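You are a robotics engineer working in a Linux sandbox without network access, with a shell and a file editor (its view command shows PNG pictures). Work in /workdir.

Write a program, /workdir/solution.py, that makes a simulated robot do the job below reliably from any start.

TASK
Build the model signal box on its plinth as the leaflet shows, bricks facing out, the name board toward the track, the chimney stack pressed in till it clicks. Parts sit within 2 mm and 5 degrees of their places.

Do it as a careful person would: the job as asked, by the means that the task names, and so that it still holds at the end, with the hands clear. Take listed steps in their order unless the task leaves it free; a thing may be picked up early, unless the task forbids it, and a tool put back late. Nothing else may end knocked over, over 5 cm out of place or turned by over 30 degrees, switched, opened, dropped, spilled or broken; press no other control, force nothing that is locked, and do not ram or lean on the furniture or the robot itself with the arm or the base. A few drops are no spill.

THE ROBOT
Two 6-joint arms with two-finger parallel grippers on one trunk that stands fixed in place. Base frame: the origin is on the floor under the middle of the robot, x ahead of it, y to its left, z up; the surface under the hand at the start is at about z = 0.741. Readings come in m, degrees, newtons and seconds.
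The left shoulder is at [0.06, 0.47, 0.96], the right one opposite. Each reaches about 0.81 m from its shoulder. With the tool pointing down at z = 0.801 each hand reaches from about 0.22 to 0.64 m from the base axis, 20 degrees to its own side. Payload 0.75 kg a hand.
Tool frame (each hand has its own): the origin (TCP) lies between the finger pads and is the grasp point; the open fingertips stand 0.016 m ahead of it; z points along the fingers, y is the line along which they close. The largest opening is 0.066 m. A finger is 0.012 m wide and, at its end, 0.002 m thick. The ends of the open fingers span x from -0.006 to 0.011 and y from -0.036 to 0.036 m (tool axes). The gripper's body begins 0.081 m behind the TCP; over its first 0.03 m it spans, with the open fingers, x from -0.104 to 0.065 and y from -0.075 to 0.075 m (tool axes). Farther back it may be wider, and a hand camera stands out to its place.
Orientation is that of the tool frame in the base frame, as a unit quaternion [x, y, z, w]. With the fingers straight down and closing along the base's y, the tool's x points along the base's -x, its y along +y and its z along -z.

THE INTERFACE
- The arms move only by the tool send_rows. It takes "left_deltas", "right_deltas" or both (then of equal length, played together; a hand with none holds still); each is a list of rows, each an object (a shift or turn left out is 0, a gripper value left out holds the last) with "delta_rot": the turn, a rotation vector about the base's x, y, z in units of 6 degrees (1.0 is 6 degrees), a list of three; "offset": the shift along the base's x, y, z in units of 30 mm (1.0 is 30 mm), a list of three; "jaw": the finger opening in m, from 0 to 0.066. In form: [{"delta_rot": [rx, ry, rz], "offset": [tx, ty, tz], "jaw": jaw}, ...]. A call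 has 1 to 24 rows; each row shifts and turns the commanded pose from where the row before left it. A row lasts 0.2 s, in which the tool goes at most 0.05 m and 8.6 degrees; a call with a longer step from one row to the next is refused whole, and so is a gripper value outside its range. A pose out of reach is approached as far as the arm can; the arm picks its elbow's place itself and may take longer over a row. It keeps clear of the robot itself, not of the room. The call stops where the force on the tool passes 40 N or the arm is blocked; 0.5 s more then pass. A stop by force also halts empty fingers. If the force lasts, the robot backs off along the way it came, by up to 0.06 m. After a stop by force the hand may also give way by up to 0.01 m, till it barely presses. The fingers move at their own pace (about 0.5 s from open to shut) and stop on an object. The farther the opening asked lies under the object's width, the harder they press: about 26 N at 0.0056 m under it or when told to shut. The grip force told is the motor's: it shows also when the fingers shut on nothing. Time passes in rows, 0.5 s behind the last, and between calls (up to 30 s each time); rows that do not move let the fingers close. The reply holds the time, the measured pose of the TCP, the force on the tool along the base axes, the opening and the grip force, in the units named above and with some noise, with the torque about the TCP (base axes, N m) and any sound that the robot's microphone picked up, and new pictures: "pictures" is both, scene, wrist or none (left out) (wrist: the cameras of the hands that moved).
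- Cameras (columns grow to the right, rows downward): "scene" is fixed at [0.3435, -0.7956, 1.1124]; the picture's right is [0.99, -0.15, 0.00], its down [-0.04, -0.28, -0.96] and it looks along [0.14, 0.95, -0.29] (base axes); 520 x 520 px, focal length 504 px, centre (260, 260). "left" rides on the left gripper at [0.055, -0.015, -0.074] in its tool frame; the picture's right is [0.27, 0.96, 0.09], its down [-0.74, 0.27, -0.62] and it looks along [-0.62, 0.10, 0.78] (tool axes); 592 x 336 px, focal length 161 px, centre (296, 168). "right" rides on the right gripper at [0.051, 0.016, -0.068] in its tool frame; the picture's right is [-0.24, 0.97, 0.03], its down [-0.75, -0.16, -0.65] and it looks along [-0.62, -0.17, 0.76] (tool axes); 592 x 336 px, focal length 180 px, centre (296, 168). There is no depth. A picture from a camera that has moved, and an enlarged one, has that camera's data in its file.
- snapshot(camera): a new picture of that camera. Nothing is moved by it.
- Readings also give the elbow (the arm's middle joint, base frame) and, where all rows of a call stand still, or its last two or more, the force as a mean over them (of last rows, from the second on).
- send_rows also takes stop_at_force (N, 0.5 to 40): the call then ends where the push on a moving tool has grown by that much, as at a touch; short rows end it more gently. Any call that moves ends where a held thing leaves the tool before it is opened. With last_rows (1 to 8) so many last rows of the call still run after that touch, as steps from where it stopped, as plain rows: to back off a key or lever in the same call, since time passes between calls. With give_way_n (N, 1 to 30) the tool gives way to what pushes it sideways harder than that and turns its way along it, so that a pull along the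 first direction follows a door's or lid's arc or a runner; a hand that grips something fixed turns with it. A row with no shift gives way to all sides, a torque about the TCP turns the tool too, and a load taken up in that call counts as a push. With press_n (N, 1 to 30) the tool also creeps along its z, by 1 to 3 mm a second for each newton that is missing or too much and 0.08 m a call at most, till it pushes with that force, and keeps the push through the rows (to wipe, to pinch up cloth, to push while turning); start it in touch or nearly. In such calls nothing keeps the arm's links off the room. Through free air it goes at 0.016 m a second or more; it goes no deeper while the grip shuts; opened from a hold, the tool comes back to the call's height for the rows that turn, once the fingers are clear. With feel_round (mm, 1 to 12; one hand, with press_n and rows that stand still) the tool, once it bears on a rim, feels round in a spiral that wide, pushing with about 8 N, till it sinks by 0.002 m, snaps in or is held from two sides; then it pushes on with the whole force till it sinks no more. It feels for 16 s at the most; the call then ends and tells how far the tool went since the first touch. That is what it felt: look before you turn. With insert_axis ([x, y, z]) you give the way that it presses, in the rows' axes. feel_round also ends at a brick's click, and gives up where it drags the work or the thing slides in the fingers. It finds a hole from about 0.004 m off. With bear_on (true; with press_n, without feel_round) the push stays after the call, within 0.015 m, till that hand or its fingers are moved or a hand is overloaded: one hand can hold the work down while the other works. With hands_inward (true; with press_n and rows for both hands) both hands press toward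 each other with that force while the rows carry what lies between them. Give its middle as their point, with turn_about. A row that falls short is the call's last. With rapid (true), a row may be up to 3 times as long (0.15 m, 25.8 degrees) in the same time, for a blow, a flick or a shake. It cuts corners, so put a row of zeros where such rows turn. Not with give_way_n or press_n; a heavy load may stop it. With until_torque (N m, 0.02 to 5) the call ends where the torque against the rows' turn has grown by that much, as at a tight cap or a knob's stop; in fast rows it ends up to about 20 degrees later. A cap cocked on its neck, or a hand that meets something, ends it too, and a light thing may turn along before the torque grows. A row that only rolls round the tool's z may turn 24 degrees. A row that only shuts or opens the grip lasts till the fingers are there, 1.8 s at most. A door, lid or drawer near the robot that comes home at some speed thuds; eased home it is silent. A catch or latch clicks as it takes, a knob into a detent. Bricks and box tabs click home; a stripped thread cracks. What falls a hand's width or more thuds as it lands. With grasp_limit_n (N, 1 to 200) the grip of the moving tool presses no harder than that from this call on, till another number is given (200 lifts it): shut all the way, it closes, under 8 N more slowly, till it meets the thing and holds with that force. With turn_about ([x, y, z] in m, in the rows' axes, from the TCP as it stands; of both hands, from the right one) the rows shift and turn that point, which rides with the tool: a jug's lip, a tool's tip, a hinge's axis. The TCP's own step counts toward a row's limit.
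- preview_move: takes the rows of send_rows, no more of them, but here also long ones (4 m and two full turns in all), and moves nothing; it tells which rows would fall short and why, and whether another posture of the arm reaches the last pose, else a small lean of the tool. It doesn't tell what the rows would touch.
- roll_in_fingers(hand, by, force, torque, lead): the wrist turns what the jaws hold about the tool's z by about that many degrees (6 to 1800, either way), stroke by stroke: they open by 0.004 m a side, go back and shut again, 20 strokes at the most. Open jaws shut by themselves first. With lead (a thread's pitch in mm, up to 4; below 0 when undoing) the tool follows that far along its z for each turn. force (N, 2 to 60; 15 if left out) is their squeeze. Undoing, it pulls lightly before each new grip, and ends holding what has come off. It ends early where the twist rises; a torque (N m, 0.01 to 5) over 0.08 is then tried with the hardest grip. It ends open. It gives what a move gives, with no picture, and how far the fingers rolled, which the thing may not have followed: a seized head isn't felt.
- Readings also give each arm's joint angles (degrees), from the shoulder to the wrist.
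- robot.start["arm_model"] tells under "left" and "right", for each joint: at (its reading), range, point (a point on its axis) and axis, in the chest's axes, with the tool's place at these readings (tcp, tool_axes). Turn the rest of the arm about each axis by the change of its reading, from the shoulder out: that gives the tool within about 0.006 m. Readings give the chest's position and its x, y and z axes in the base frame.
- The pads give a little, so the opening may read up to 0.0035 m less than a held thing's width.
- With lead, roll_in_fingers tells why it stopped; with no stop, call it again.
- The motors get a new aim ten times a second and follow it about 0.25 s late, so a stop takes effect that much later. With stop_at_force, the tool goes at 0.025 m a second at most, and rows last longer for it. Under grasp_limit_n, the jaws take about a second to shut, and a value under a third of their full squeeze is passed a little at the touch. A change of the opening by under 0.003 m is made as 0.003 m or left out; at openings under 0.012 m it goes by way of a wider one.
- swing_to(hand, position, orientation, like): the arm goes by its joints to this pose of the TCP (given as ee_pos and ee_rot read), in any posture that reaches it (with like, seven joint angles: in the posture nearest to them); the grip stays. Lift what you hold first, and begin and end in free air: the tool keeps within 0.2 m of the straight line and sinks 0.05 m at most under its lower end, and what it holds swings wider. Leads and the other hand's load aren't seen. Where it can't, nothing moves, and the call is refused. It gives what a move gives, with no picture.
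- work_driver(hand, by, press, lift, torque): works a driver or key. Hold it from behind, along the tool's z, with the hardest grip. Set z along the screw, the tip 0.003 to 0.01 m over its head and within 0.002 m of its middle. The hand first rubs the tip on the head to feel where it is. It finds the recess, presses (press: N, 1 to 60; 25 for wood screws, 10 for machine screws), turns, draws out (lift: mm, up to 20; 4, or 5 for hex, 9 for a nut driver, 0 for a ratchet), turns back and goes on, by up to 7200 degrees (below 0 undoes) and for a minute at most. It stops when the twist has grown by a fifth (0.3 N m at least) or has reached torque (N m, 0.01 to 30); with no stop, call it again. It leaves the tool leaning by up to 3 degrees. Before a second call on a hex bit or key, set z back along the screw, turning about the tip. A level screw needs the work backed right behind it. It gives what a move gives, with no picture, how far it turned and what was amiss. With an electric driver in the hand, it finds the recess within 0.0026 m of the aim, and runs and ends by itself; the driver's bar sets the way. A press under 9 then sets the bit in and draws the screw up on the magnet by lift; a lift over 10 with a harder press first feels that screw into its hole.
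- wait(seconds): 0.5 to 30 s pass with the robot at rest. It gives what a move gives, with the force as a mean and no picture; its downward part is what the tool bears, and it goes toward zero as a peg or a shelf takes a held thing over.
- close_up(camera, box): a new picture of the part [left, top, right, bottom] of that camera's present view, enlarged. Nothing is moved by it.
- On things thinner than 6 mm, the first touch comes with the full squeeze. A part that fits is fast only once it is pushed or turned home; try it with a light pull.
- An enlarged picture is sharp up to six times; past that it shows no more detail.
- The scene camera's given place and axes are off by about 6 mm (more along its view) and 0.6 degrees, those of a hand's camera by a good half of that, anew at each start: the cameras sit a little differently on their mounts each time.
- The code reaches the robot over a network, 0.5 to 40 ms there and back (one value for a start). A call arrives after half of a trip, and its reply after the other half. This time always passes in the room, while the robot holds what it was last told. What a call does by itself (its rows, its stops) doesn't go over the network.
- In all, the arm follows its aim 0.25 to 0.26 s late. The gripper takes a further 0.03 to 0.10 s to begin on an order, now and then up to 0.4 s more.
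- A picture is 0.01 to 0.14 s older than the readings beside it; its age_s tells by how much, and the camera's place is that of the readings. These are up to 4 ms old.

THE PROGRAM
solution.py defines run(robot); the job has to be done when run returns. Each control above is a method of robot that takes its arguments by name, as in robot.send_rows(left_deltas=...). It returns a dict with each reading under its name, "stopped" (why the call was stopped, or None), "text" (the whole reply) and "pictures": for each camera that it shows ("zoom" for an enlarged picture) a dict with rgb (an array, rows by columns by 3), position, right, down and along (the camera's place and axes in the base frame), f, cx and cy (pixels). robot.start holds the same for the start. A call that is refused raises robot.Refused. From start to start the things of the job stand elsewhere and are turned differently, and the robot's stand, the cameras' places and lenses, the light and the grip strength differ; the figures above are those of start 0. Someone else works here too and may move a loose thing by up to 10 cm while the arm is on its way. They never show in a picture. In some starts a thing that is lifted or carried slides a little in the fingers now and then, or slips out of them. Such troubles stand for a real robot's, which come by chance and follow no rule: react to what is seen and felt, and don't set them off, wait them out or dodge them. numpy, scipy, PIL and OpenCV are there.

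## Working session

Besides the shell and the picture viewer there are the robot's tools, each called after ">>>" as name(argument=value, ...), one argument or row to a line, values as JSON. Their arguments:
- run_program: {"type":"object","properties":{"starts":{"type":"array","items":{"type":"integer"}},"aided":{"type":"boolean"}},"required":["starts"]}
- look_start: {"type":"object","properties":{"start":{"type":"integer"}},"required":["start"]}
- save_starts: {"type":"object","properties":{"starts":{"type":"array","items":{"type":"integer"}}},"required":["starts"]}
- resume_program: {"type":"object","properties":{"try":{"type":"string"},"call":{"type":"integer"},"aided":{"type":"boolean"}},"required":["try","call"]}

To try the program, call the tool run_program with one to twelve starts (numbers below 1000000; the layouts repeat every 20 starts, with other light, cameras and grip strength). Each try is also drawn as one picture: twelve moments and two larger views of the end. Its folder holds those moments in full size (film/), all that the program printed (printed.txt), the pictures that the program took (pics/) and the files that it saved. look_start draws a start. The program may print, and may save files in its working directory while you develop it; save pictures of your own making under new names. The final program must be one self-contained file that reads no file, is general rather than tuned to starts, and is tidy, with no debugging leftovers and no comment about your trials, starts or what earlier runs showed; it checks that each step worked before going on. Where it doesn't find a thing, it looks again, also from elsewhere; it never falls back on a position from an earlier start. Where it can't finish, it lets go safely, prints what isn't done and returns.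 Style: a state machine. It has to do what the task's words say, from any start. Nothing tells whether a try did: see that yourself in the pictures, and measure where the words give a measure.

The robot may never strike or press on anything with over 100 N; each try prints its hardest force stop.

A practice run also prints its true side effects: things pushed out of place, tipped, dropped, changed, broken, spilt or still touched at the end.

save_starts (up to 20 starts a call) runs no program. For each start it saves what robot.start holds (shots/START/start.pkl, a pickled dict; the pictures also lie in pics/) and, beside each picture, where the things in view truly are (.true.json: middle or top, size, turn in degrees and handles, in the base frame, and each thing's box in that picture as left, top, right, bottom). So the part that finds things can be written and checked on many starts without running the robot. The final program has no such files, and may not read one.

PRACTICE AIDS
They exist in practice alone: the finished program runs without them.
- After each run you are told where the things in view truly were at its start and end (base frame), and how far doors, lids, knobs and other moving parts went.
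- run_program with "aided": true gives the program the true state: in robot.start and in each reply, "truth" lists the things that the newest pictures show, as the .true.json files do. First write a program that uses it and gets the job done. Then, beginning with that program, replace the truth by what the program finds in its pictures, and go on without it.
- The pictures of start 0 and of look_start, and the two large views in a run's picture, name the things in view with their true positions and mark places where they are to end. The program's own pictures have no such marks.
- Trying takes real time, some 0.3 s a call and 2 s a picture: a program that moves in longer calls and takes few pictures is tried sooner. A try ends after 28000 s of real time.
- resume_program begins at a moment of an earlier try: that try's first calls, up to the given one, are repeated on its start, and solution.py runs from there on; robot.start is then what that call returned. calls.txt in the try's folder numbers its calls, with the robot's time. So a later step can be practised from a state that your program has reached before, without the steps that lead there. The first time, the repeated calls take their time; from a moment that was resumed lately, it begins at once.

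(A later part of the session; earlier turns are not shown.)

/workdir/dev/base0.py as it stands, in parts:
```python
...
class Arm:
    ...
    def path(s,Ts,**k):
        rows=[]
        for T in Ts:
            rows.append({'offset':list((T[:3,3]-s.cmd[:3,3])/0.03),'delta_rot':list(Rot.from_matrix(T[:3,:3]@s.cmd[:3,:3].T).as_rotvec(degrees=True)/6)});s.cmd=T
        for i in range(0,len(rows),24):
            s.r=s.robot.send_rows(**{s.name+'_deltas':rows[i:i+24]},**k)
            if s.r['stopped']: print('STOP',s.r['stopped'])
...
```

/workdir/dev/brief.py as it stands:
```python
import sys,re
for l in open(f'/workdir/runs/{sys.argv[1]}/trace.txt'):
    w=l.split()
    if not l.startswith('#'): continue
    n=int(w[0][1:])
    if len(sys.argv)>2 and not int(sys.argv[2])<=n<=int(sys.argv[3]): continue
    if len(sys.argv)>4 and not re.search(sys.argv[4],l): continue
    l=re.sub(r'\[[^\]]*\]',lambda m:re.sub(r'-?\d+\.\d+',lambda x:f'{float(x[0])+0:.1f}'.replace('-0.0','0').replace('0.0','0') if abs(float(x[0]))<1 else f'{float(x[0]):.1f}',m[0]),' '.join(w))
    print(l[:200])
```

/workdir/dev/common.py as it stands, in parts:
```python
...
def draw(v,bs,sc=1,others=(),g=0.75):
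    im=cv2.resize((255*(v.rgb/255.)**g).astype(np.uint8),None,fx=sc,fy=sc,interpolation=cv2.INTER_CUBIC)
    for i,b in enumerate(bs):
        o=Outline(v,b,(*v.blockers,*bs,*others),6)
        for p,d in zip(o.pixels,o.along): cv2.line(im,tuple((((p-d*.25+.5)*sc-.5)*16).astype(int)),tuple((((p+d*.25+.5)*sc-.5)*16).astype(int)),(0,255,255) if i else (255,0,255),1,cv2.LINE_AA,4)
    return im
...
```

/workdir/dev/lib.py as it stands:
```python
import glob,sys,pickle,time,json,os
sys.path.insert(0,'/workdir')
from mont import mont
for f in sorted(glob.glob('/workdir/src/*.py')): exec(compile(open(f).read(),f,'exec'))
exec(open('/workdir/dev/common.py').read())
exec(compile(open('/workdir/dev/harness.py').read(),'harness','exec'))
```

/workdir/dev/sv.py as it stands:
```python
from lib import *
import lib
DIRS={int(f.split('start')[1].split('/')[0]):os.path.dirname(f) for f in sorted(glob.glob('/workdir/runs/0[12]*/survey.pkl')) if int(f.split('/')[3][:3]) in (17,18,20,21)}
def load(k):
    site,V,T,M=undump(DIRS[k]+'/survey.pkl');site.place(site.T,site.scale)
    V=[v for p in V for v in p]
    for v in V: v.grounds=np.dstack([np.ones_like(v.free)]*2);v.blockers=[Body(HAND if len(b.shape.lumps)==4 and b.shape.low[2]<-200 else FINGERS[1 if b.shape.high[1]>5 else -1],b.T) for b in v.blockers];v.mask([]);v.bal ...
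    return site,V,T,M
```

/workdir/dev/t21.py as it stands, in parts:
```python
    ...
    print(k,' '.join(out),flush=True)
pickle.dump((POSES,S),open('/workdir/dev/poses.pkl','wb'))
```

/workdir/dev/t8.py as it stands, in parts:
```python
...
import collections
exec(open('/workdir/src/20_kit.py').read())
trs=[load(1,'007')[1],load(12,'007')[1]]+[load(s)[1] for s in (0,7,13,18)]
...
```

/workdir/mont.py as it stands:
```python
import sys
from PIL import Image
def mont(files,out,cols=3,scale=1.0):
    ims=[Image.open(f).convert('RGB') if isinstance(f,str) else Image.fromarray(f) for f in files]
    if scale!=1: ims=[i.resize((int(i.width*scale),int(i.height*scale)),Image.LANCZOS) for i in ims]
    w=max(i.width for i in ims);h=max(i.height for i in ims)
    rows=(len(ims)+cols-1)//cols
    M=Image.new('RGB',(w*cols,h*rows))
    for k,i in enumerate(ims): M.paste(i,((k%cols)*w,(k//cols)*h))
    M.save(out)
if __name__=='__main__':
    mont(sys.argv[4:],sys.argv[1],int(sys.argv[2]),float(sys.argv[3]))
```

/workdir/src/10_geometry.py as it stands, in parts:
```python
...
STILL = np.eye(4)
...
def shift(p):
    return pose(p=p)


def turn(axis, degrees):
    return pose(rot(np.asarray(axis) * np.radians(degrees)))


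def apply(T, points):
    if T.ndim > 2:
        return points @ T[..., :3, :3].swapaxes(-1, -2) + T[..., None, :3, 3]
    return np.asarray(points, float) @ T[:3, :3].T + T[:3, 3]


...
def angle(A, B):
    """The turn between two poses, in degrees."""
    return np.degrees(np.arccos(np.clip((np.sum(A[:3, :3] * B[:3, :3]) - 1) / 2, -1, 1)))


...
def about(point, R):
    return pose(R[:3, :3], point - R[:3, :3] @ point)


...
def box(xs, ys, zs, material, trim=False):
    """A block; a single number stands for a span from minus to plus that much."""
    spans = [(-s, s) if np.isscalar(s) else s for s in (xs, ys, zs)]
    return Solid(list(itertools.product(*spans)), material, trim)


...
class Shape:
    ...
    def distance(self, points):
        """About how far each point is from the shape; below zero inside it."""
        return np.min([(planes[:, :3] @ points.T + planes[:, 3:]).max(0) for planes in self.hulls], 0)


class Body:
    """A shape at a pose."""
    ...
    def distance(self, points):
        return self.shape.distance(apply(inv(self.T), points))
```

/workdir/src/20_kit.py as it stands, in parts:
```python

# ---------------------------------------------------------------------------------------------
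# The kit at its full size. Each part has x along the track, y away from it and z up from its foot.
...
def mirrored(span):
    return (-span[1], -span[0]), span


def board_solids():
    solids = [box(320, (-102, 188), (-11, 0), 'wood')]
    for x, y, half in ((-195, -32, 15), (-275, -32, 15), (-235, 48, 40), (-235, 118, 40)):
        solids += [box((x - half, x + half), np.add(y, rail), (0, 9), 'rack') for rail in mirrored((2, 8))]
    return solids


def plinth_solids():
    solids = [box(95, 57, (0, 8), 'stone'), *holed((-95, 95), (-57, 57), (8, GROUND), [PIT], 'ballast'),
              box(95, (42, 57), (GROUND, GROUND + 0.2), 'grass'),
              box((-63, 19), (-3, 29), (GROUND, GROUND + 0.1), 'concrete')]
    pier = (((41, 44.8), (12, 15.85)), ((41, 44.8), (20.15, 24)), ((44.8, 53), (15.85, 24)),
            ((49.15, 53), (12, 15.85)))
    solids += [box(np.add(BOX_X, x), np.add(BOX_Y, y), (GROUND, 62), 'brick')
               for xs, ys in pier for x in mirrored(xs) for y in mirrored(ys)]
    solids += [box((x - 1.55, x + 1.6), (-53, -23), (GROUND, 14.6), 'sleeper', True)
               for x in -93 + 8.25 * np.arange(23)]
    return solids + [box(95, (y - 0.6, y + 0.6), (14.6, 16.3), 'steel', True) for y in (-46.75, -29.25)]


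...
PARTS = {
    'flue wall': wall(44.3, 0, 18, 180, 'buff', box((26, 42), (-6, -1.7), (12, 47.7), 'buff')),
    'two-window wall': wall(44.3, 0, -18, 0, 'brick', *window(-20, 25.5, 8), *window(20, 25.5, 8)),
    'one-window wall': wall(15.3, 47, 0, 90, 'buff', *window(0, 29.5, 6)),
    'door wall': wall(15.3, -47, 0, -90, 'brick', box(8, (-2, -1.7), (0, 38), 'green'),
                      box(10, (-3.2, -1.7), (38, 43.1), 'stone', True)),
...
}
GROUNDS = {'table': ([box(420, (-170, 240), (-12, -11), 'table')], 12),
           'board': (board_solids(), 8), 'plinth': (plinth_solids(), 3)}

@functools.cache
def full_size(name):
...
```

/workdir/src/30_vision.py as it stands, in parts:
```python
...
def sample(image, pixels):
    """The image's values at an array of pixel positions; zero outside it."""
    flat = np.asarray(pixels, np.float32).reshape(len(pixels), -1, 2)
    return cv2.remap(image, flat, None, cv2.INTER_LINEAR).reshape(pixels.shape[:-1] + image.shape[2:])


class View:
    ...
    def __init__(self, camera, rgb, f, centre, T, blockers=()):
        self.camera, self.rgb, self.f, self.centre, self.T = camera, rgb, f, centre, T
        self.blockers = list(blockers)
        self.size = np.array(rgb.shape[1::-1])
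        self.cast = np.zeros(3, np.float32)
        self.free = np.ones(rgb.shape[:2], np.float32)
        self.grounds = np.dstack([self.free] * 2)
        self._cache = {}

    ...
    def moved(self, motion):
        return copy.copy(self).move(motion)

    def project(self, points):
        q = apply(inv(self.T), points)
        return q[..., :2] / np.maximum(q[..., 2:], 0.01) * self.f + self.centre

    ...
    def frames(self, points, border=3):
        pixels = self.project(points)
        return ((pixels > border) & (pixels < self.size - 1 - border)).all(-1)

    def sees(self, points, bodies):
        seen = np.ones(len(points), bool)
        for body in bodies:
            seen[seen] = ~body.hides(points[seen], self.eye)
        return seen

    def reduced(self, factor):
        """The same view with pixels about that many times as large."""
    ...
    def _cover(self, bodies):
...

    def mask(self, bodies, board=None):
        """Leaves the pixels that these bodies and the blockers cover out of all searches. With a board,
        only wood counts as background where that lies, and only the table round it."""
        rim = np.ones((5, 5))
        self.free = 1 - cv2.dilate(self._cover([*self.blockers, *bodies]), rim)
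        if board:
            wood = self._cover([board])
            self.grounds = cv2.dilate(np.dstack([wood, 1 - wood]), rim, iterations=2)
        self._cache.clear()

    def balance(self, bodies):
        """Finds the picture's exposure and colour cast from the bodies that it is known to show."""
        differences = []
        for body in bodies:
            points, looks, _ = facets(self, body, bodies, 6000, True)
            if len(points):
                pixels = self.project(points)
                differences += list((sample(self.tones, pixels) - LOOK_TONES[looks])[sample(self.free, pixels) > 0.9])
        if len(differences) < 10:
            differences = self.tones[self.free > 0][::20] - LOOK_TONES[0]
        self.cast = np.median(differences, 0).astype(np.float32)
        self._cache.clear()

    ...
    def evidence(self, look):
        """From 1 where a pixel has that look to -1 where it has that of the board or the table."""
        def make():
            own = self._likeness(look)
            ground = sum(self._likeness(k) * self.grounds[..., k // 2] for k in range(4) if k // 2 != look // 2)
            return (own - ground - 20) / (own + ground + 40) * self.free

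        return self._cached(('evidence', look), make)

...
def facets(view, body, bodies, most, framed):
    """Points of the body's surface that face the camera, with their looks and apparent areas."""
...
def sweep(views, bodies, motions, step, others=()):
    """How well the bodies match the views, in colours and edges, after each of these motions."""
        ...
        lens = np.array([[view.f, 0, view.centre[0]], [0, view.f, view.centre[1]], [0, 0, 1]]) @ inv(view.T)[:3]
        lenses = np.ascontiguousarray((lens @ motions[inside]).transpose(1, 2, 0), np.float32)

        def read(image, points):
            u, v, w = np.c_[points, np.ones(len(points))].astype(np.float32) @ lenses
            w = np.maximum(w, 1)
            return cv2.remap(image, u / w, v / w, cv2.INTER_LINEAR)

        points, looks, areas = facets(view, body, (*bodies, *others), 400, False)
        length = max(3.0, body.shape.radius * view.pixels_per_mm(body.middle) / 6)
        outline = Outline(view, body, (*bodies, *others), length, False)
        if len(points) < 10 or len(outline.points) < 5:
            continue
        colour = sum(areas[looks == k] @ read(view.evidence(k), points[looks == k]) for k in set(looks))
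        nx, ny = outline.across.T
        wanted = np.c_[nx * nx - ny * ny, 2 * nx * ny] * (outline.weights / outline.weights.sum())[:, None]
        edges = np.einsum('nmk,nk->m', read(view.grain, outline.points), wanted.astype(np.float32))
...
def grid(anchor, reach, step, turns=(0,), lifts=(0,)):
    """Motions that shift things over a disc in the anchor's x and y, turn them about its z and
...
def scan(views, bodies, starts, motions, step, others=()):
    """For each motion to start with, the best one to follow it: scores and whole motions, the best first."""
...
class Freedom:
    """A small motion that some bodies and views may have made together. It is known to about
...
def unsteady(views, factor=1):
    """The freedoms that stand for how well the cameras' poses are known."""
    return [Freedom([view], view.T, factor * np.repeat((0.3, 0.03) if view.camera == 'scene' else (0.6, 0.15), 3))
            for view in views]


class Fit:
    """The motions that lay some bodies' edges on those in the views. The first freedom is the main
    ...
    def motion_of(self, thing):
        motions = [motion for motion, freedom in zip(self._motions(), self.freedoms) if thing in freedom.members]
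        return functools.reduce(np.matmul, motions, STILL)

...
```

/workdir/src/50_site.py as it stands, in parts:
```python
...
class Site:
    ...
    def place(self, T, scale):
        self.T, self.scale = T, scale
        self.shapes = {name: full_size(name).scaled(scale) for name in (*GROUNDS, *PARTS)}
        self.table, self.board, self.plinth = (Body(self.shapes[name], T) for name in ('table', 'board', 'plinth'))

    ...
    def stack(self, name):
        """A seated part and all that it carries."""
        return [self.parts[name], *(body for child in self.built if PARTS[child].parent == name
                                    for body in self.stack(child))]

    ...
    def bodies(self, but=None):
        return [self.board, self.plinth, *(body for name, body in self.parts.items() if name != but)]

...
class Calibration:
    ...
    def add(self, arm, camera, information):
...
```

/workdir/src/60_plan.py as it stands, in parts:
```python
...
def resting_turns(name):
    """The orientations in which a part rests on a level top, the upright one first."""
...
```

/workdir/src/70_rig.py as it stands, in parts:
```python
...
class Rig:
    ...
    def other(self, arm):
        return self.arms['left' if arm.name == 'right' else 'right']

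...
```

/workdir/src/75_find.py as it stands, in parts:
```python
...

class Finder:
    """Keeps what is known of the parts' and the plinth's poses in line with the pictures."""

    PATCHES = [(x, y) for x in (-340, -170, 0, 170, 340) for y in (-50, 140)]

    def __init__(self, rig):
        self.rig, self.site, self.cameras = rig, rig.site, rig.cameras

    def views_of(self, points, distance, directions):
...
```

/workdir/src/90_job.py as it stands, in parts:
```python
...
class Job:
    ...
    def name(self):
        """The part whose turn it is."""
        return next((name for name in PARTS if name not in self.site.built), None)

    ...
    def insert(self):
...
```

```bash
cd /workdir && cat > src/72_search.py <<'E'


# ---------------------------------------------------------------------------------------------
# Finding the parts
# ---------------------------------------------------------------------------------------------

@dataclasses.dataclass
class Match:
    """A pose in which the pictures may show a part, and how well they do."""

    quality: float
    name: str
    T: np.ndarray


def jitters(centre, size):
    """Many small motions round a point, of up to some times `size` millimetres; the first is none."""
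    draws = np.random.default_rng(0).normal(size=(700, 6)) * np.linspace(0, size, 700)[:, None]
    motions = np.tile(STILL, (len(draws), 1, 1))
    motions[:, :3, :3], motions[:, :3, 3] = Rotation.from_rotvec(draws[:, 3:] * 0.07).as_matrix(), draws[:, :3]
    return shift(centre) @ motions @ shift(-centre)


class Search:
    """Looks for loose parts in what some views show besides the bodies that are known."""

    CELL = 3

    def __init__(self, site, views, known):
        self.site, self.views, self.known = site, views, known
        for view in views:
            view.mask([site.racks, *known[1:]], site.board)

    def _on_ground(self, points):
        """The points of the board or the table that lie under these."""
        board, local = self.site.board.shape, apply(inv(self.site.T), points)
        on_board = ((local > board.low) & (local < board.high))[..., :2].all(-1)
        local[..., 2] = np.where(on_board, 0, board.low[2])
        return apply(self.site.T, local)

    def spots(self, name, count):
        """The places that have the part's colours from all sides, over about its size."""
        shape = self.site.shapes[name]
        cells = np.stack(np.meshgrid(np.arange(-520, 520, self.CELL), np.arange(-230, 330, self.CELL), 0.0), -1)[:, :, 0]
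        points = self._on_ground(apply(self.site.T, cells)) + Z * (12 if name in WALLS else 7)
        materials = np.flatnonzero(np.bincount(shape.materials) > 0.08 * len(shape.materials))
        total, weight = 0, 1
        for view in self.views:
            small, share = view.reduced(2), 0.3 if view.camera == 'scene' else 1
            evidence = np.max([small.evidence(2 * k + side) for k in materials for side in (0, 1)], 0)
            values = sample(np.dstack([evidence + small.free, small.free]), small.project(points))
            total, weight = total + share * values[..., 0], weight + share * values[..., 1]
        likeness = (total / weight) ** 3
        near, far = (cv2.GaussianBlur(likeness, (0, 0), size * shape.radius / self.CELL) for size in (0.25, 1))
        rating, spots = near - far, []
        for _ in range(count):
            spots.append(points[np.unravel_index(rating.argmax(), rating.shape)])
            rating[np.linalg.norm(points - spots[-1], axis=-1) < 0.9 * shape.radius] = -np.inf
        return spots

    def _views_of(self, point):
        """The views that show a point best; of the scene camera, only one."""
        def plainness(view):
            pixel = view.project(point)
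            return view.sees(point[None], view.blockers)[0] - np.abs(pixel / view.size - 0.5).max()

        ranked = sorted((view for view in self.views if view.frames(point)), key=plainness, reverse=True)
        return [view for view in ranked if view.camera != 'scene'][:4] + [view for view in ranked if view.camera == 'scene'][:1]

    def guesses(self, name, spot, reach):
        """Scores and poses of a part that rests on the ground near a spot, the best first."""
        shape, views, found = self.site.shapes[name], self._views_of(spot), []
        step = 1.5 + shape.radius / 25
        motions = grid(shift(spot), reach, step, (-10, 0, 10))
        motions[:, 2, 3] += self._on_ground(apply(motions, spot[None])[:, 0])[:, 2]
        for k, rest in enumerate(resting_turns(name)):
            for yaw in range(0, 360 if k else 360 // PARTS[name].folds, 30):
                T = turn(Z, yaw) @ rest @ shift(-shape.middle)
                T = shift((*spot[:2], -apply(T, shape.corners)[:, 2].min())) @ T
                middle = motions[len(motions) // 2]
                scores = sweep(views, [Body(shape, middle @ T)], motions @ inv(middle), step, self.known)
                found.append((scores.max(), motions[scores.argmax()] @ T))
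        return sorted(found, key=lambda guess: -guess[0])

    def polish(self, name, T):
        """The best match near a pose, in which the part may also lean."""
        body = Body(self.site.shapes[name], T)
        views = self._views_of(body.middle)
        for size in (3, 3, 2, 1.3, 0.8):
            body = body.moved(scan(views, [body], [STILL], jitters(body.middle, size), 1 + size / 2, self.known)[0][1])
        fit = Fit(views, [body], self.known, [Freedom([body], shift(body.middle), (1, 1, 1, 4, 4, 4)), *unsteady(views, 0.5)], (3, 2, 2))
        body = body.moved(fit.motion)
        score = sweep([view.moved(fit.motion_of(view)) for view in views], [body], STILL[None], 1.2, self.known)[0]
        return Match(score + fit.share, name, body.T)

    def match(self, name, spots, reach):
        guesses = sorted((guess for spot in spots for guess in self.guesses(name, spot, reach)[:3]), key=lambda guess: -guess[0])
        return max((self.polish(name, T) for _, T in guesses[:6]), key=lambda match: match.quality)
E
cd dev; python - <<'E'
import sys; sys.path.insert(0,'/workdir/dev'); from ed import *
cut('src/20_kit.py',"def board_solids","def plinth_solids",'''def rack_solids():
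    return [box((x - half, x + half), np.add(y, rail), (0, 9), 'rack') for rail in mirrored((2, 8))
            for x, y, half in ((-195, -32, 15), (-275, -32, 15), (-235, 48, 40), (-235, 118, 40))]


''')
cut('src/20_kit.py',"GROUNDS = {","@functools",'''WALLS = [name for name in PARTS if name.endswith('wall')]
GROUNDS = {'table': ([box(420, (-170, 240), (-12, -11), 'table')], 12),
           'board': ([box(320, (-102, 188), (-11, 0), 'wood'), *rack_solids()], 8),
           'racks': (rack_solids(), 8), 'plinth': (plinth_solids(), 3)}


''')
sub('src/50_site.py',"self.table, self.board, self.plinth = (Body(self.shapes[name], T) for name in ('table', 'board', 'plinth'))","self.table, self.board, self.racks, self.plinth = (Body(self.shapes[name], T) for name in GROUNDS)")
cut('src/75_find.py',"# ------","class Finder","")
E
cat >> sv.py <<'E'
POSES=pickle.load(open('/workdir/dev/poses.pkl','rb'))[0] if os.path.exists('/workdir/dev/poses.pkl') else None
def err(site,n,T,T0):
    m=site.shapes[n].middle;f=PARTS[n].folds
    return np.linalg.norm(apply(T,m)-apply(T0,m)),min(angle(T,T0@turn(Z,360*k/f)) for k in range(f))
E
cat > t23.py <<'E'
from sv import *
ORDER=['roof','floor','cabin','two-window wall','stairs','flue wall','lever frame','door wall','one-window wall','stove','desk','chimney']
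for k in map(int,sys.argv[1:]):
    site,V,T,M=load(k);out=[];t0=time.time()
    for n in ORDER:
        S=Search(site,V,site.bodies());sh=site.shapes[n]
        sp=S.spots(n,4);c=apply(POSES[k,n],sh.middle);d=[np.linalg.norm((s-c)[:2]) for s in sp]
        m=S.match(n,sp,4+sh.radius*.3);e,a=err(site,n,m.T,POSES[k,n])
        site.parts[n]=Body(sh,m.T)
        out.append(f'{n[:4]} {np.argmin(d)}:{min(d):.0f} {m.quality:.2f}'+(f' **{e:.0f}/{a:.0f}**' if e>2.5 or a>6 else '')+' |')
    print(k,*out,round(time.time()-t0),flush=True)
E
export OMP_NUM_THREADS=1; (python t23.py 0 1 2 3 4 5 6 7 8 9 > /tmp/o1 2>&1 &  python t23.py 10 11 12 13 14 15 16 17 18 19 > /tmp/o2 2>&1; wait); cat /tmp/o1 /tmp/o2
```

```text
0 roof 0:24 1.97 | floo 0:26 1.79 | cabi 1:21 1.37 | two- 1:4 1.46 | stai 0:10 1.35 | flue 2:124 0.59 **316/154** | leve 0:3 1.45 **0/180** | door 0:379 0.36 **736/113** | one- 3:19 1.21 **4/3** | stov 0:2 1.67 | desk 0:2 1.48 | chim 0:7 1.50 | 41
1 roof 0:23 1.96 | floo 1:18 1.80 | cabi 0:26 1.33 | two- 0:3 1.58 | stai 0:3 1.51 | flue 0:19 1.59 **3/2** | leve 0:5 1.59 **1/180** | door 0:265 0.54 **729/111** | one- 2:15 1.60 | stov 0:2 1.60 | desk 0:1 1.59 | chim 0:6 1.28 | 39
2 roof 0:28 1.92 | floo 0:25 1.82 | cabi 2:23 1.50 | two- 3:79 0.64 **72/5** | stai 0:5 1.42 | flue 3:63 0.51 **69/8** | leve 1:2 1.49 | door 0:229 0.42 **710/104** | one- 2:74 1.22 **76/179** | stov 0:8 1.89 | desk 0:1 1.72 | chim 0:6 1.39 | 38
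3 roof 0:23 1.95 | floo 0:19 1.82 | cabi 3:34 1.05 **1/180** | two- 1:5 1.51 | stai 1:9 1.30 | flue 2:22 1.35 | leve 0:8 1.44 **0/180** | door 0:300 0.44 **716/139** | one- 3:102 1.03 **88/16** | stov 0:0 1.69 | desk 0:2 1.58 | chim 0:3 1.20 | 42
4 roof 0:22 1.78 | floo 2:37 1.00 **9/0** | cabi 2:43 0.81 **20/0** | two- 2:41 0.76 **67/11** | stai 0:4 1.58 | flue 1:93 0.48 **427/19** | leve 0:2 1.45 | door 0:93 1.03 **164/4** | one- 1:19 1.45 | stov 0:1 1.65 | desk 0:3 1.44 | chim 0:9 1.31 **226/90** | 43
5 roof 0:26 1.83 | floo 0:26 1.83 | cabi 0:31 0.69 **15/0** | two- 1:6 1.52 | stai 0:6 1.36 | flue 1:36 1.18 **8/11** | leve 0:3 1.34 **0/180** | door 0:55 1.17 **76/0** | one- 1:90 1.32 **77/1** | stov 0:1 1.64 | desk 1:7 1.39 | chim 0:2 1.29 | 38
6 roof 0:25 1.91 | floo 0:27 1.63 | cabi 0:22 1.36 | two- 1:3 1.66 | stai 0:6 1.42 | flue 2:10 1.41 | leve 0:10 1.53 **0/180** | door 0:100 0.51 **707/159** | one- 3:15 1.55 **78/0** | stov 0:1 1.74 | desk 0:1 1.51 | chim 0:6 1.38 | 38
7 roof 0:28 1.59 | floo 1:19 1.32 | cabi 1:34 1.22 | two- 2:27 1.13 **8/4** | stai 0:6 1.04 **3/4** | flue 1:24 1.42 **6/1** | leve 1:5 1.20 **4/2** | door 3:13 1.57 **3/4** | one- 0:7 1.30 | stov 0:1 1.36 **8/6** | desk 0:2 1.04 **556/170** | chim 0:5 0.91 | 38
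8 roof 0:23 1.91 | floo 0:21 1.66 | cabi 1:25 1.44 | two- 1:7 1.48 | stai 0:7 1.51 | flue 3:37 0.70 **14/26** | leve 0:6 1.26 | door 2:93 0.98 **91/5** | one- 2:64 1.05 **93/15** | stov 0:2 1.74 | desk 0:3 1.59 | chim 0:9 1.41 | 40
9 roof 0:25 1.88 | floo 0:21 1.85 | cabi 2:30 0.90 **19/1** | two- 3:109 0.47 **93/92** | stai 0:1 1.38 | flue 1:34 1.25 **323/147** | leve 0:3 1.46 | door 0:50 1.12 **58/1** | one- 2:88 0.98 **89/180** | stov 0:2 1.79 | desk 0:2 1.74 | chim 0:3 1.19 | 38
10 roof 0:23 1.94 | floo 1:24 1.67 | cabi 1:25 1.43 | two- 1:3 1.52 | stai 0:2 1.41 | flue 2:22 1.69 | leve 2:12 1.57 **0/180** | door 1:87 0.94 **89/14** | one- 3:100 1.31 **89/13** | stov 0:1 1.71 | desk 1:4 1.66 | chim 0:9 1.44 | 41
11 roof 0:27 1.92 | floo 3:21 1.58 | cabi 1:32 0.90 **19/0** | two- 3:15 1.67 | stai 1:2 1.47 | flue 2:34 1.42 **4/4** | leve 0:248 0.27 **401/154** | door 1:69 1.23 **70/5** | one- 2:300 1.33 **415/34** | stov 0:2 1.72 | desk 1:4 1.47 | chim 1:9 1.42 | 37
12 roof 0:22 1.92 | floo 0:24 1.77 | cabi 0:10 1.32 | two- 2:36 1.38 **3/4** | stai 0:7 1.52 | flue 0:25 1.56 | leve 0:10 1.40 | door 0:62 0.43 **785/102** | one- 1:70 1.19 **76/3** | stov 0:3 1.70 | desk 0:1 1.50 | chim 0:7 1.25 | 38
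13 roof 0:19 1.92 | floo 1:23 1.76 | cabi 0:24 1.46 | two- 0:43 0.42 **282/100** | stai 0:8 1.49 | flue 3:37 0.95 **11/11** | leve 0:3 1.51 **1/180** | door 0:187 0.45 **729/157** | one- 0:5 1.42 | stov 0:1 1.71 | desk 0:1 1.43 | chim 0:4 1.35 | 38
14 roof 0:21 1.85 | floo 2:28 1.51 | cabi 0:20 1.50 | two- 2:131 0.52 **232/176** | stai 0:3 1.28 | flue 2:23 1.71 **4/4** | leve 2:14 1.38 **0/180** | door 2:82 0.89 **86/4** | one- 3:98 1.11 **86/10** | stov 0:1 1.61 | desk 0:0 1.23 **2/178** | chim 0:3 1.35 | 43
15 roof 0:24 1.90 | floo 1:27 1.77 | cabi 0:26 1.52 | two- 2:17 1.33 | stai 0:4 1.47 | flue 0:21 1.48 | leve 0:3 1.45 **3/2** | door 0:202 0.44 **690/150** | one- 3:103 1.56 **418/26** | stov 0:2 1.89 | desk 0:1 1.30 | chim 0:7 1.39 | 39
16 roof 0:20 1.95 | floo 1:25 1.80 | cabi 2:32 0.90 **19/0** | two- 3:116 0.22 **118/38** | stai 1:2 1.53 | flue 2:26 1.53 | leve 0:4 1.50 **0/180** | door 2:11 1.73 | one- 2:7 1.48 **1/180** | stov 0:2 1.70 | desk 0:1 1.55 | chim 0:8 1.43 | 39
17 roof 0:25 1.79 | floo 0:25 1.75 | cabi 1:27 1.30 | two- 1:1 1.46 | stai 0:6 1.35 | flue 3:21 1.52 | leve 1:10 1.36 | door 2:5 1.55 | one- 0:18 1.49 | stov 0:10 1.80 **1/7** | desk 0:1 1.35 | chim 0:1 1.47 | 39
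18 roof 0:24 1.86 | floo 0:17 1.86 | cabi 0:23 1.37 | two- 2:13 1.79 | stai 0:7 1.57 | flue 0:13 1.39 **4/4** | leve 0:6 1.41 **0/180** | door 1:14 1.75 | one- 0:1 1.51 | stov 0:1 1.72 | desk 0:4 1.09 | chim 0:6 1.39 | 37
19 roof 0:26 1.86 | floo 0:25 1.63 | cabi 0:24 1.47 | two- 0:2 1.11 | stai 0:7 1.48 | flue 0:17 1.07 **4/5** | leve 0:2 1.48 **0/180** | door 2:17 1.34 | one- 2:1 1.13 **4/3** | stov 0:2 1.55 | desk 0:2 1.37 | chim 0:5 1.25 **378/166** | 35
```

```bash
cd /workdir/dev && python - <<'E'
import sys; sys.path.insert(0,'/workdir/dev'); from ed import *
cut('src/30_vision.py',"    def mask(","    def balance",'''    def mask(self, bodies, grounds=()):
        """Leaves the pixels that these bodies and the blockers cover out of all searches. Given the board
        and its racks as grounds, wood, table and racks count as background only where they are."""
        rim = np.ones((5, 5))
        self.free = 1 - cv2.dilate(self._cover([*self.blockers, *bodies]), rim)
        if grounds:
            wood, racks = (self._cover([body]) for body in grounds)
            self.grounds = cv2.dilate(np.dstack([wood, 1 - wood, racks]), rim, iterations=2)
        self._cache.clear()

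''')
sub('src/30_vision.py',"self.grounds = np.dstack([self.free] * 2)","self.grounds = np.dstack([self.free, self.free, 0 * self.free])")
sub('src/30_vision.py',"for k in range(4) if k // 2","for k in range(6) if k // 2")
sub('src/30_vision.py',"where it has that of the board or the table.","where it has that of the background.")
sub('src/30_vision.py',"facets(view, body, (*bodies, *others), 400, False)","facets(view, body, (*bodies, *others), 400 if len(motions) > 1 else 6000, False)")
sub('dev/sv.py',"np.dstack([np.ones_like(v.free)]*2)","np.dstack([np.ones_like(v.free)]*3)*np.float32([1,1,0])")
sub('src/72_search.py',"view.mask([site.racks, *known[1:]], site.board)","view.mask([body for body in known if body is not site.board], (site.board, site.racks))")
cut('src/72_search.py',"    def spots","    def _views_of",'''    def _stances(self, name, yaws):
        """The poses in which a part rests on the ground with its middle over the origin."""
        shape = self.site.shapes[name]
        for k, rest in enumerate(resting_turns(name)):
            for yaw in yaws:
                if k or yaw < 360 / PARTS[name].folds:
                    T = turn(Z, yaw) @ rest @ shift(-shape.middle)
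                    yield shift(-Z * apply(T, shape.corners)[:, 2].min()) @ T

    def _likeness(self, shape, points):
        """How much each point has the shape's colours from all sides, from 0 to 1."""
        materials = np.flatnonzero(np.bincount(shape.materials) > 0.08 * len(shape.materials))
        total, weight = 0, 0.6
        for view in self.views:
            small, share = view.reduced(2), 0.3 if view.camera == 'scene' else 1
            evidence = np.max([small.evidence(2 * k + side) for k in materials for side in (0, 1)], 0)
            values = sample(np.dstack([np.clip(evidence + 0.6, 0, 1) * small.free, small.free]), small.project(points))
            total, weight = total + share * values[..., 0], weight + share * values[..., 1]
        return (total / weight) ** 2

    def spots(self, name, count):
        """The places where something of about the part's colours and outline stands."""
        def cells(xs, ys):
            return np.stack(np.meshgrid(np.arange(*xs, self.CELL), np.arange(*ys, self.CELL), self.LEVELS), -1)

        shape = self.site.shapes[name]
        area = cells((-520, 520), (-230, 330))
        points = self._on_ground(apply(self.site.T, area)) + area * Z
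        likeness, rating = self._likeness(shape, points), -1
        half = (shape.radius // self.CELL + 3) * self.CELL
        near = cells((-half, half + 1), (-half, half + 1))
        for T in self._stances(name, range(0, 360, 10 if shape.radius > 45 else 20)):
            gaps = Body(shape, T).distance(near.reshape(-1, 3)).reshape(near.shape[:3])
            inside, around = gaps < 1.5, (gaps > 4) & (gaps < 10)
            kernel = inside / inside.sum() - around / around.sum()
            rating = np.maximum(rating, sum(cv2.filter2D(likeness[..., k], -1, kernel[..., k]) for k in range(len(self.LEVELS))))
        places, spots = points[:, :, 1], []
        for _ in range(count):
            spots.append(places[np.unravel_index(rating.argmax(), rating.shape)])
            rating[np.linalg.norm(places - spots[-1], axis=-1) < 10 + shape.radius / 3] = -1
        return spots

''')
sub('src/72_search.py',"    CELL = 3\n","    CELL, LEVELS = 3, (2.0, 8.0, 18.0, 36.0)\n")
cut('src/72_search.py',"        for k, rest in enumerate(resting_turns(name)):\n            for yaw in range(0, 360 if","        return sorted(found","""        central = motions[len(motions) // 2]
        for stance in self._stances(name, range(0, 360, 30)):
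            T = shift((*spot[:2], 0)) @ stance
            scores = sweep(views, [Body(shape, central @ T)], motions @ inv(central), step, self.known)
            found.append((scores.max(), motions[scores.argmax()] @ T))
""")
cut('src/72_search.py',"    def match",None,'''    def match(self, name, spots, reach):
        """The best match at any of the spots. It is tried the other ways round as well."""
        guesses = sorted((guess for spot in spots for guess in self.guesses(name, spot, reach)[:3]), key=lambda guess: -guess[0])
        best = max(self.polish(name, T) for _, T in guesses[:5])
        middle = self.site.shapes[name].middle
        return max(best, *(self.polish(name, best.T @ about(middle, turn(axis, 180))) for axis in (X, Y, Z)))
''')
sub('src/72_search.py',"""    T: np.ndarray

""","""    T: np.ndarray

    def __lt__(self, other):
        return self.quality < other.quality

""")
sub('dev/t23.py',"4+sh.radius*.3","6+sh.radius*.1")
sub('dev/t23.py',"e>2.5 or a>6","e>4.5 or a>6")
E
export OMP_NUM_THREADS=1; (python t23.py 0 1 2 3 4 5 6 7 8 9 > /tmp/o1 2>&1 &  python t23.py 10 11 12 13 14 15 16 17 18 19 > /tmp/o2 2>&1; wait); cat /tmp/o1 /tmp/o2
```

```text
0 roof 0:1 1.97 | floo 0:3 1.84 | cabi 0:3 1.37 | two- 0:1 1.46 | stai 0:1 1.37 | flue 0:2 1.11 | leve 0:4 1.45 **0/180** | door 3:373 0.65 **369/180** | one- 0:2 1.21 **80/1** | stov 0:2 1.67 | desk 0:2 1.49 | chim 0:1 1.52 | 56
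1 roof 0:3 1.95 | floo 0:2 1.79 | cabi 0:1 1.30 | two- 0:1 1.58 | stai 0:1 1.47 | flue 0:1 1.55 | leve 0:1 1.58 | door 0:3 1.50 | one- 0:1 1.44 | stov 0:2 1.58 | desk 0:1 1.61 | chim 0:6 1.29 | 54
2 roof 0:2 1.93 | floo 0:1 1.82 | cabi 0:2 1.53 | two- 0:1 1.53 | stai 0:2 1.45 | flue 0:1 1.61 | leve 0:1 1.48 **0/180** | door 0:2 1.59 | one- 0:3 1.59 | stov 0:1 1.90 | desk 0:1 1.73 | chim 0:6 1.39 | 53
3 roof 0:1 1.95 | floo 0:1 1.80 | cabi 1:7 1.22 | two- 0:0 1.44 | stai 0:3 1.30 | flue 0:3 1.23 | leve 0:2 1.44 | door 2:3 1.36 **0/180** | one- 3:2 1.36 | stov 0:0 1.69 | desk 0:2 1.58 | chim 0:3 1.21 | 55
4 roof 0:2 1.78 | floo 0:4 1.47 | cabi 0:2 1.34 | two- 0:2 1.26 **1/180** | stai 0:4 1.60 | flue 0:5 1.21 **5/6** | leve 0:5 1.45 **1/180** | door 1:4 1.21 | one- 1:2 1.11 | stov 0:1 1.70 | desk 0:1 1.50 | chim 0:6 1.35 | 54
5 roof 0:1 1.83 | floo 0:2 1.73 | cabi 0:2 1.23 | two- 0:4 1.56 | stai 0:1 1.35 | flue 0:1 1.41 | leve 0:0 1.33 | door 2:2 1.52 | one- 0:3 1.27 | stov 0:1 1.64 | desk 0:1 1.38 | chim 0:2 1.28 | 57
6 roof 0:0 1.90 | floo 0:2 1.63 | cabi 3:7 1.36 | two- 0:1 1.54 | stai 0:4 1.45 | flue 0:3 1.52 | leve 0:11 1.53 **0/180** | door 1:2 1.56 | one- 0:2 1.34 | stov 0:1 1.72 | desk 0:1 1.53 | chim 0:1 1.39 | 54
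7 roof 0:2 1.58 | floo 0:4 1.41 | cabi 0:1 1.22 | two- 0:2 1.14 | stai 0:4 1.02 **7/7** | flue 0:8 0.87 | leve 0:2 1.18 | door 0:1 1.37 | one- 0:3 1.26 | stov 0:1 1.67 **9/3** | desk 0:2 0.93 | chim 0:8 0.92 | 54
8 roof 0:3 1.88 | floo 0:4 1.66 | cabi 0:1 1.45 | two- 0:1 1.47 | stai 0:3 1.53 | flue 0:4 1.32 **5/6** | leve 0:0 1.26 **1/180** | door 3:2 1.32 | one- 0:2 1.48 | stov 0:2 1.74 | desk 0:1 1.58 | chim 0:6 1.41 | 57
9 roof 0:2 1.83 | floo 0:1 1.84 | cabi 0:3 1.48 | two- 0:2 1.50 | stai 0:1 1.36 | flue 0:1 1.42 | leve 0:3 1.46 | door 0:3 1.44 | one- 0:2 1.41 **410/177** | stov 0:2 1.78 | desk 0:2 1.74 | chim 0:1 1.18 | 53
10 roof 0:3 1.90 | floo 0:1 1.65 | cabi 0:2 1.43 | two- 2:1 1.44 | stai 0:2 1.40 | flue 0:2 1.17 | leve 0:1 1.56 | door 3:86 1.35 **312/142** | one- 0:1 1.51 | stov 0:1 1.73 | desk 0:1 1.65 | chim 0:6 1.44 | 53
11 roof 0:1 1.90 | floo 0:2 1.56 | cabi 0:1 1.37 | two- 0:15 1.52 | stai 0:2 1.48 | flue 0:3 1.49 | leve 0:2 1.40 | door 3:1 1.44 | one- 0:2 1.51 | stov 0:2 1.73 | desk 0:2 1.40 | chim 0:0 1.43 | 54
12 roof 0:1 1.90 | floo 0:2 1.77 | cabi 3:1 1.32 | two- 0:2 1.37 | stai 0:1 1.54 | flue 0:2 1.30 | leve 0:1 1.39 | door 3:2 1.23 | one- 1:2 1.04 | stov 0:3 1.69 | desk 0:1 1.49 | chim 0:4 1.26 | 51
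13 roof 0:1 1.91 | floo 0:1 1.76 | cabi 3:3 1.47 | two- 0:2 1.40 | stai 1:368 0.77 **735/105** | flue 0:4 1.36 | leve 0:1 1.50 | door 0:190 0.53 **702/149** | one- 0:1 1.29 | stov 0:1 1.71 | desk 0:1 1.44 | chim 0:2 1.38 | 51
14 roof 0:1 1.84 | floo 0:2 1.56 | cabi 0:1 1.51 | two- 1:4 1.26 | stai 0:3 1.28 | flue 0:3 1.32 | leve 0:1 1.35 | door 1:4 1.17 | one- 0:2 1.44 | stov 0:2 1.62 | desk 1:0 1.23 **2/178** | chim 0:1 1.34 | 54
15 roof 0:3 1.90 | floo 0:3 1.78 | cabi 0:3 1.49 | two- 0:2 1.36 | stai 0:1 1.43 | flue 0:4 1.21 | leve 0:2 1.46 | door 1:3 1.26 | one- 1:3 1.56 **428/155** | stov 0:2 1.89 | desk 0:3 1.30 | chim 0:1 1.38 | 55
16 roof 0:1 1.94 | floo 0:1 1.79 | cabi 0:2 1.47 | two- 0:2 1.47 | stai 0:2 1.55 | flue 0:4 1.32 | leve 0:1 1.49 | door 1:2 1.46 | one- 0:2 1.42 | stov 0:1 1.69 | desk 0:1 1.54 | chim 0:8 1.45 | 53
17 roof 0:2 1.79 | floo 0:3 1.75 | cabi 0:2 1.35 | two- 0:2 1.45 | stai 0:1 1.37 | flue 0:2 1.30 | leve 0:2 1.28 | door 1:1 1.48 | one- 0:3 1.33 | stov 1:5 1.86 | desk 1:1 1.35 | chim 0:3 1.50 | 51
18 roof 0:3 1.86 | floo 0:2 1.86 | cabi 0:1 1.36 | two- 0:0 1.53 | stai 0:1 1.58 | flue 0:2 1.37 | leve 0:0 1.41 | door 1:1 1.44 | one- 0:1 1.42 | stov 0:1 1.72 | desk 0:2 1.09 | chim 0:6 1.39 | 55
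19 roof 0:2 1.80 | floo 0:1 1.64 | cabi 0:2 1.47 | two- 0:5 1.29 | stai 0:2 1.48 | flue 0:2 0.90 | leve 0:2 1.49 **1/180** | door 0:3 1.19 | one- 0:6 1.33 | stov 0:2 1.55 | desk 0:1 1.38 | chim 0:5 1.24 | 55
```

```bash
cd /workdir/dev && cat > t24.py <<'E'
from sv import *
ORDER=['roof','floor','cabin','two-window wall','stairs','flue wall','lever frame','door wall','one-window wall','stove','desk','chimney']
ims=[]
for a in sys.argv[1:]:
    k,q=a.split(':');k=int(k)
    site,V,T,M=load(k)
    for n in ORDER:
        sh=site.shapes[n]
        if n.startswith(q): break
        site.parts[n]=Body(sh,POSES[k,n])
    S=Search(site,V,site.bodies());m=S.match(n,S.spots(n,4),6+sh.radius*.1);b=Body(sh,m.T);print(m.quality,apply(inv(site.T),b.middle))
    for v in (S._views_of(b.middle)*5)[:5]:
        c=v.project(b.middle)*2;im=np.pad(draw(v,[b],2,site.bodies()),((150,150),(150,150),(0,0)));x,y=c.astype(int);ims.append(im[y:y+300,x:x+300])
mont(ims,'/tmp/a.png',5,1)
E
python t24.py 9:one 15:one 10:door 14:desk
```

```text
1.4124180619825708 [-410.47  322.2    14.3 ]
1.5618554949188108 [-423.98  322.71    9.16]
1.3465191115008426 [-483.2   180.74    1.78]
1.2300810307272556 [177.34 -91.98  11.02]
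```

View /tmp/a.png

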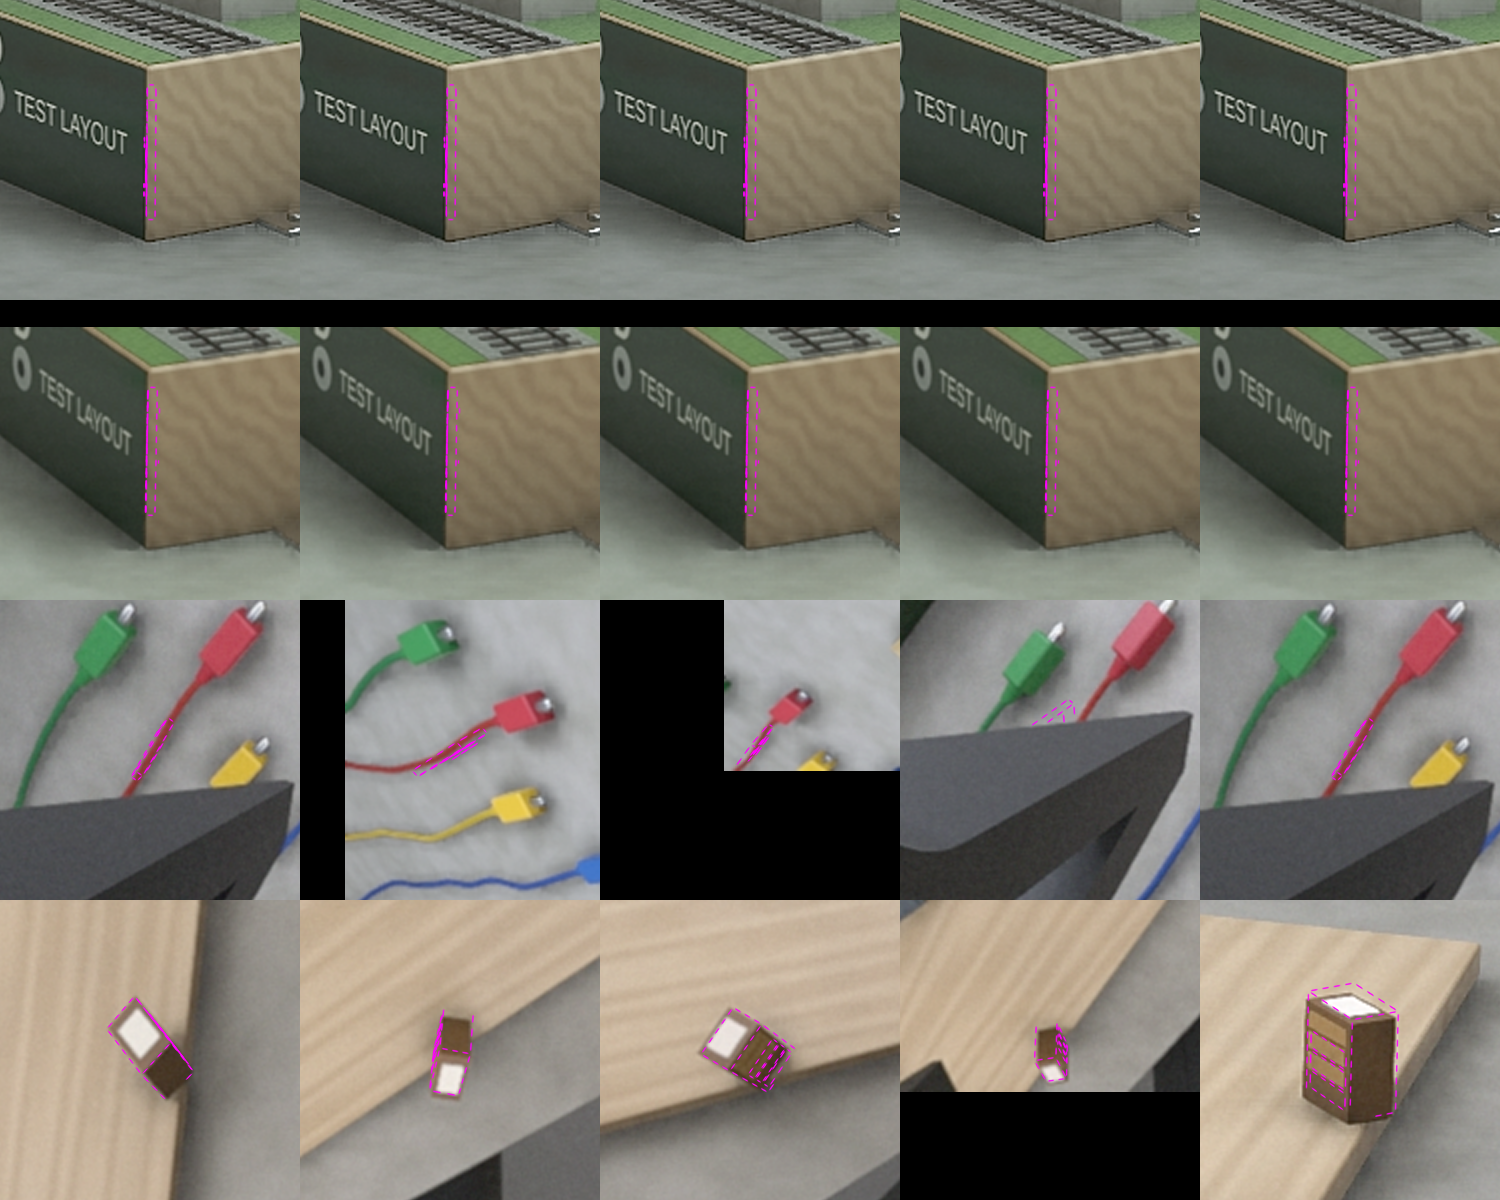

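```bash
cd /workdir/dev && cat > t25.py <<'E'
from lib import *
for d in sorted(glob.glob('/workdir/runs/01[78]_start*')):
    st,log=pickle.load(open(d+'/log.pkl','rb'));H={}
    for n,k,a,r in [(0,0,0,st)]+log:
        for t in r.get('truth') or []: H.setdefault(t['name'],[]).append((n,t))
    o=[]
    for n in ('signal box plinth','signal box kit board'):
        a,b=H[n][0][1],H[n][-1][1];o.append(((np.array(b['centre'])-a['centre'])[:2]*1000,b['yaw']-a['yaw']))
    print(d[-11:],*o)
    # jumps of parts lying on the ground while nothing holds them
    for n,h in H.items():
        if 'plinth' in n or 'board' in n or 'centre' not in h[0][1]: continue
        for (n0,a),(n1,b) in zip(h,h[1:]):
            dd=(np.array(b['centre'])-a['centre'])*1000
            if abs(b['centre'][2]-h[0][1]['centre'][2])>.015: break
            if np.hypot(*dd[:2])>8: print('    jump',n,n0,n1,dd,b.get('tilt'))
E
python t25.py
```

```text
017_start13 (array([ 0., -3.]), 0.0) (array([0., 0.]), 0.0)
017_start19 (array([0., 0.]), 0.0) (array([0., 0.]), 0.0)
/017_start2 (array([-4.,  1.]), 2.0) (array([-4.,  3.]), 1.0)
    jump two-window wall 280 281 [-9.  4.  1.] 3
    jump door wall 280 281 [-9.  2.  0.] 0
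    jump door wall 368 369 [-10.   1. -13.] 90
/017_start6 (array([ 2., -2.]), -1.0) (array([0., 0.]), 0.0)
    jump glazed cabin 616 617 [-32. -37.   0.] 0
/018_start0 (array([0., 0.]), 0.0) (array([0., 0.]), 0.0)
/018_start1 (array([3., 2.]), 0.0) (array([-1.,  0.]), 0.0)
018_start10 (array([2., 3.]), 1.0) (array([0., 0.]), 0.0)
018_start11 (array([ 8., -9.]), -1.0) (array([0., 0.]), 0.0)
/018_start3 (array([2., 2.]), 1.0) (array([1., 0.]), 0.0)
/018_start4 (array([ 97., -28.]), -36.0) (array([ 1., -1.]), 0.0)
    jump socketed floor 1774 1775 [ 8. -1. -1.] 13
/018_start5 (array([ 3., -3.]), -1.0) (array([0., 0.]), 0.0)
/018_start7 (array([-6.,  9.]), 1.0) (array([1., 0.]), 0.0)
/018_start8 (array([ 1., -2.]), -1.0) (array([0., 0.]), 0.0)
/018_start9 (array([-7.,  2.]), 1.0) (array([ 0., -1.]), 0.0)
    jump brick chimney stack 384 385 [-5. -9.  0.] 87
```

```bash
cd /workdir/dev && python brief.py 017_start6 606 622 | cut -c1-150; echo; python brief.py 018_start9 378 387 | cut -c1-150; echo; python brief.py 017_start2 270 284| cut -c1-150; echo; python brief.py 017_start2 364 371| cut -c1-150; grep -E "^(616|617) " ../runs/017_start6/calls.txt | cut -c1-200;  grep -E "^(280|281|368|369) " ../runs/017_start2/calls.txt | cut -c1-200
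```

```text
#607 slid 0.86 [0 -0.1 0] 0.92 [-0.1 0 0.1] 0.80 [0 -0.3 0.2] 0.92 [0.1 0 0.1]
#607 SEATED stairs 0.86 171.37 0.56 [-0.2 0.4 -0.1 0 0.1 0.1]
#607 STATE INSPECT desk t 883 cpu 92
#615 inspect desk 0.76 0.75 tilt 0
#615 ===== desk right 0.80 lean 7.60 [-0.8 0 10.7]
#615 STATE PICK desk t 897 cpu 95
#620 refine desk 0.95 50.68 [0 -0.2 1.0 -0.2 0.4 0] score [0.8]
#622 lower 28 [1.5 -0.3 0.8 -0.1 0.1 -0.1] 4.10

#378 lower 28 [0 -0.9 -1.2 0.2 0 0] 4.10
#379 refine door wall 0.42 0.31 [0.5 0 0.1 -0.1 -0.4 -0.2]
#381 lower 16 [0.1 2.0 -2.1 0.2 0.1 0] 2.90
#382 lower 6 [-0.3 -0.7 1.0 0 0.2 0] 4.00
#383 lower 0 [0 -0.4 0.5 -0.1 0.2 -0.2] 3.60
#384 closed 3.80 3.17 33.00

#272 refine two-window wall 0.95 107.82 [3.5 -4.3 0.3 -0.7 -2.0 -0.6] score [0.6]
#274 lower 28 [-1.2 -0.6 0.4 -0.2 -0.2 -0.2] 3.90
#275 refine two-window wall 0.80 148.27 [0 0.6 0.2 1.5 -0.2 0.3] score [0.6 0.5]
#277 lower 16 [-0.6 0.7 -1.0 0 0.3 0.2] 3.30
#278 lower 6 [-1.0 -0.2 0.2 0.3 0.2 -0.2] 4.00
#279 lower 0 [0.6 -1.8 0.7 -0.1 -0.2 -0.2] 3.50
#280 closed 2.70 3.21 30.10
#284 measure 0.76 158.00 [-2.6 1.4 1.4 -0.5 0 1.7]
#284 grip vs plan [-4.8 0 -1.7 -0.2 1.4 -0.2]
#284 STATE INSERT two-window wall t 404 cpu 44

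#365 go [37.4 0 -0.3 0] togo [1.1 0.7] depths [8.0 8.0 7.8 7.8] err [1.1 -0.7 0.1] Fz -0.10
#368 slid 0.89 [1.0 1.0 -0.1] 0.84 [-0.1 -0.1 -0.2] 0.89 [-0.1 -0.2 -0.1] 0.91 [0 0 0.1]
#368 measure 0.85 131.44 [0 -0.1 0 0.1 -0.4 -0.1]
#368 SEEN [37.6 0.1 -0.2 -0.3] togo [0.3 -0.5] depths [7.8 7.8 7.7 7.7] Fz -0.10
#369 go [25.2 0 0 -0.1] togo [0.5 0.2] depths [20.1 20.1 20.1 20.1] err [0.5 -0.2 -0.4] Fz 4.30
#370 go [14.8 0.1 0.1 -0.1] togo [0.4 0.1] depths [30.5 30.5 30.6 30.6] err [0.4 -0.1 1.6] Fz 5.30
#371 go [4.6 0 0 0.1] togo [0.6 0.5] depths [40.8 40.8 40.8 40.8] err [0.6 -0.5 1.8] Fz 4.40
616 1146.2 s send_rows
617 1151.5 s send_rows
280 551.6 s send_rows
281 553.7 s send_rows
368 704.4 s close_up
369 707.6 s send_rows
```

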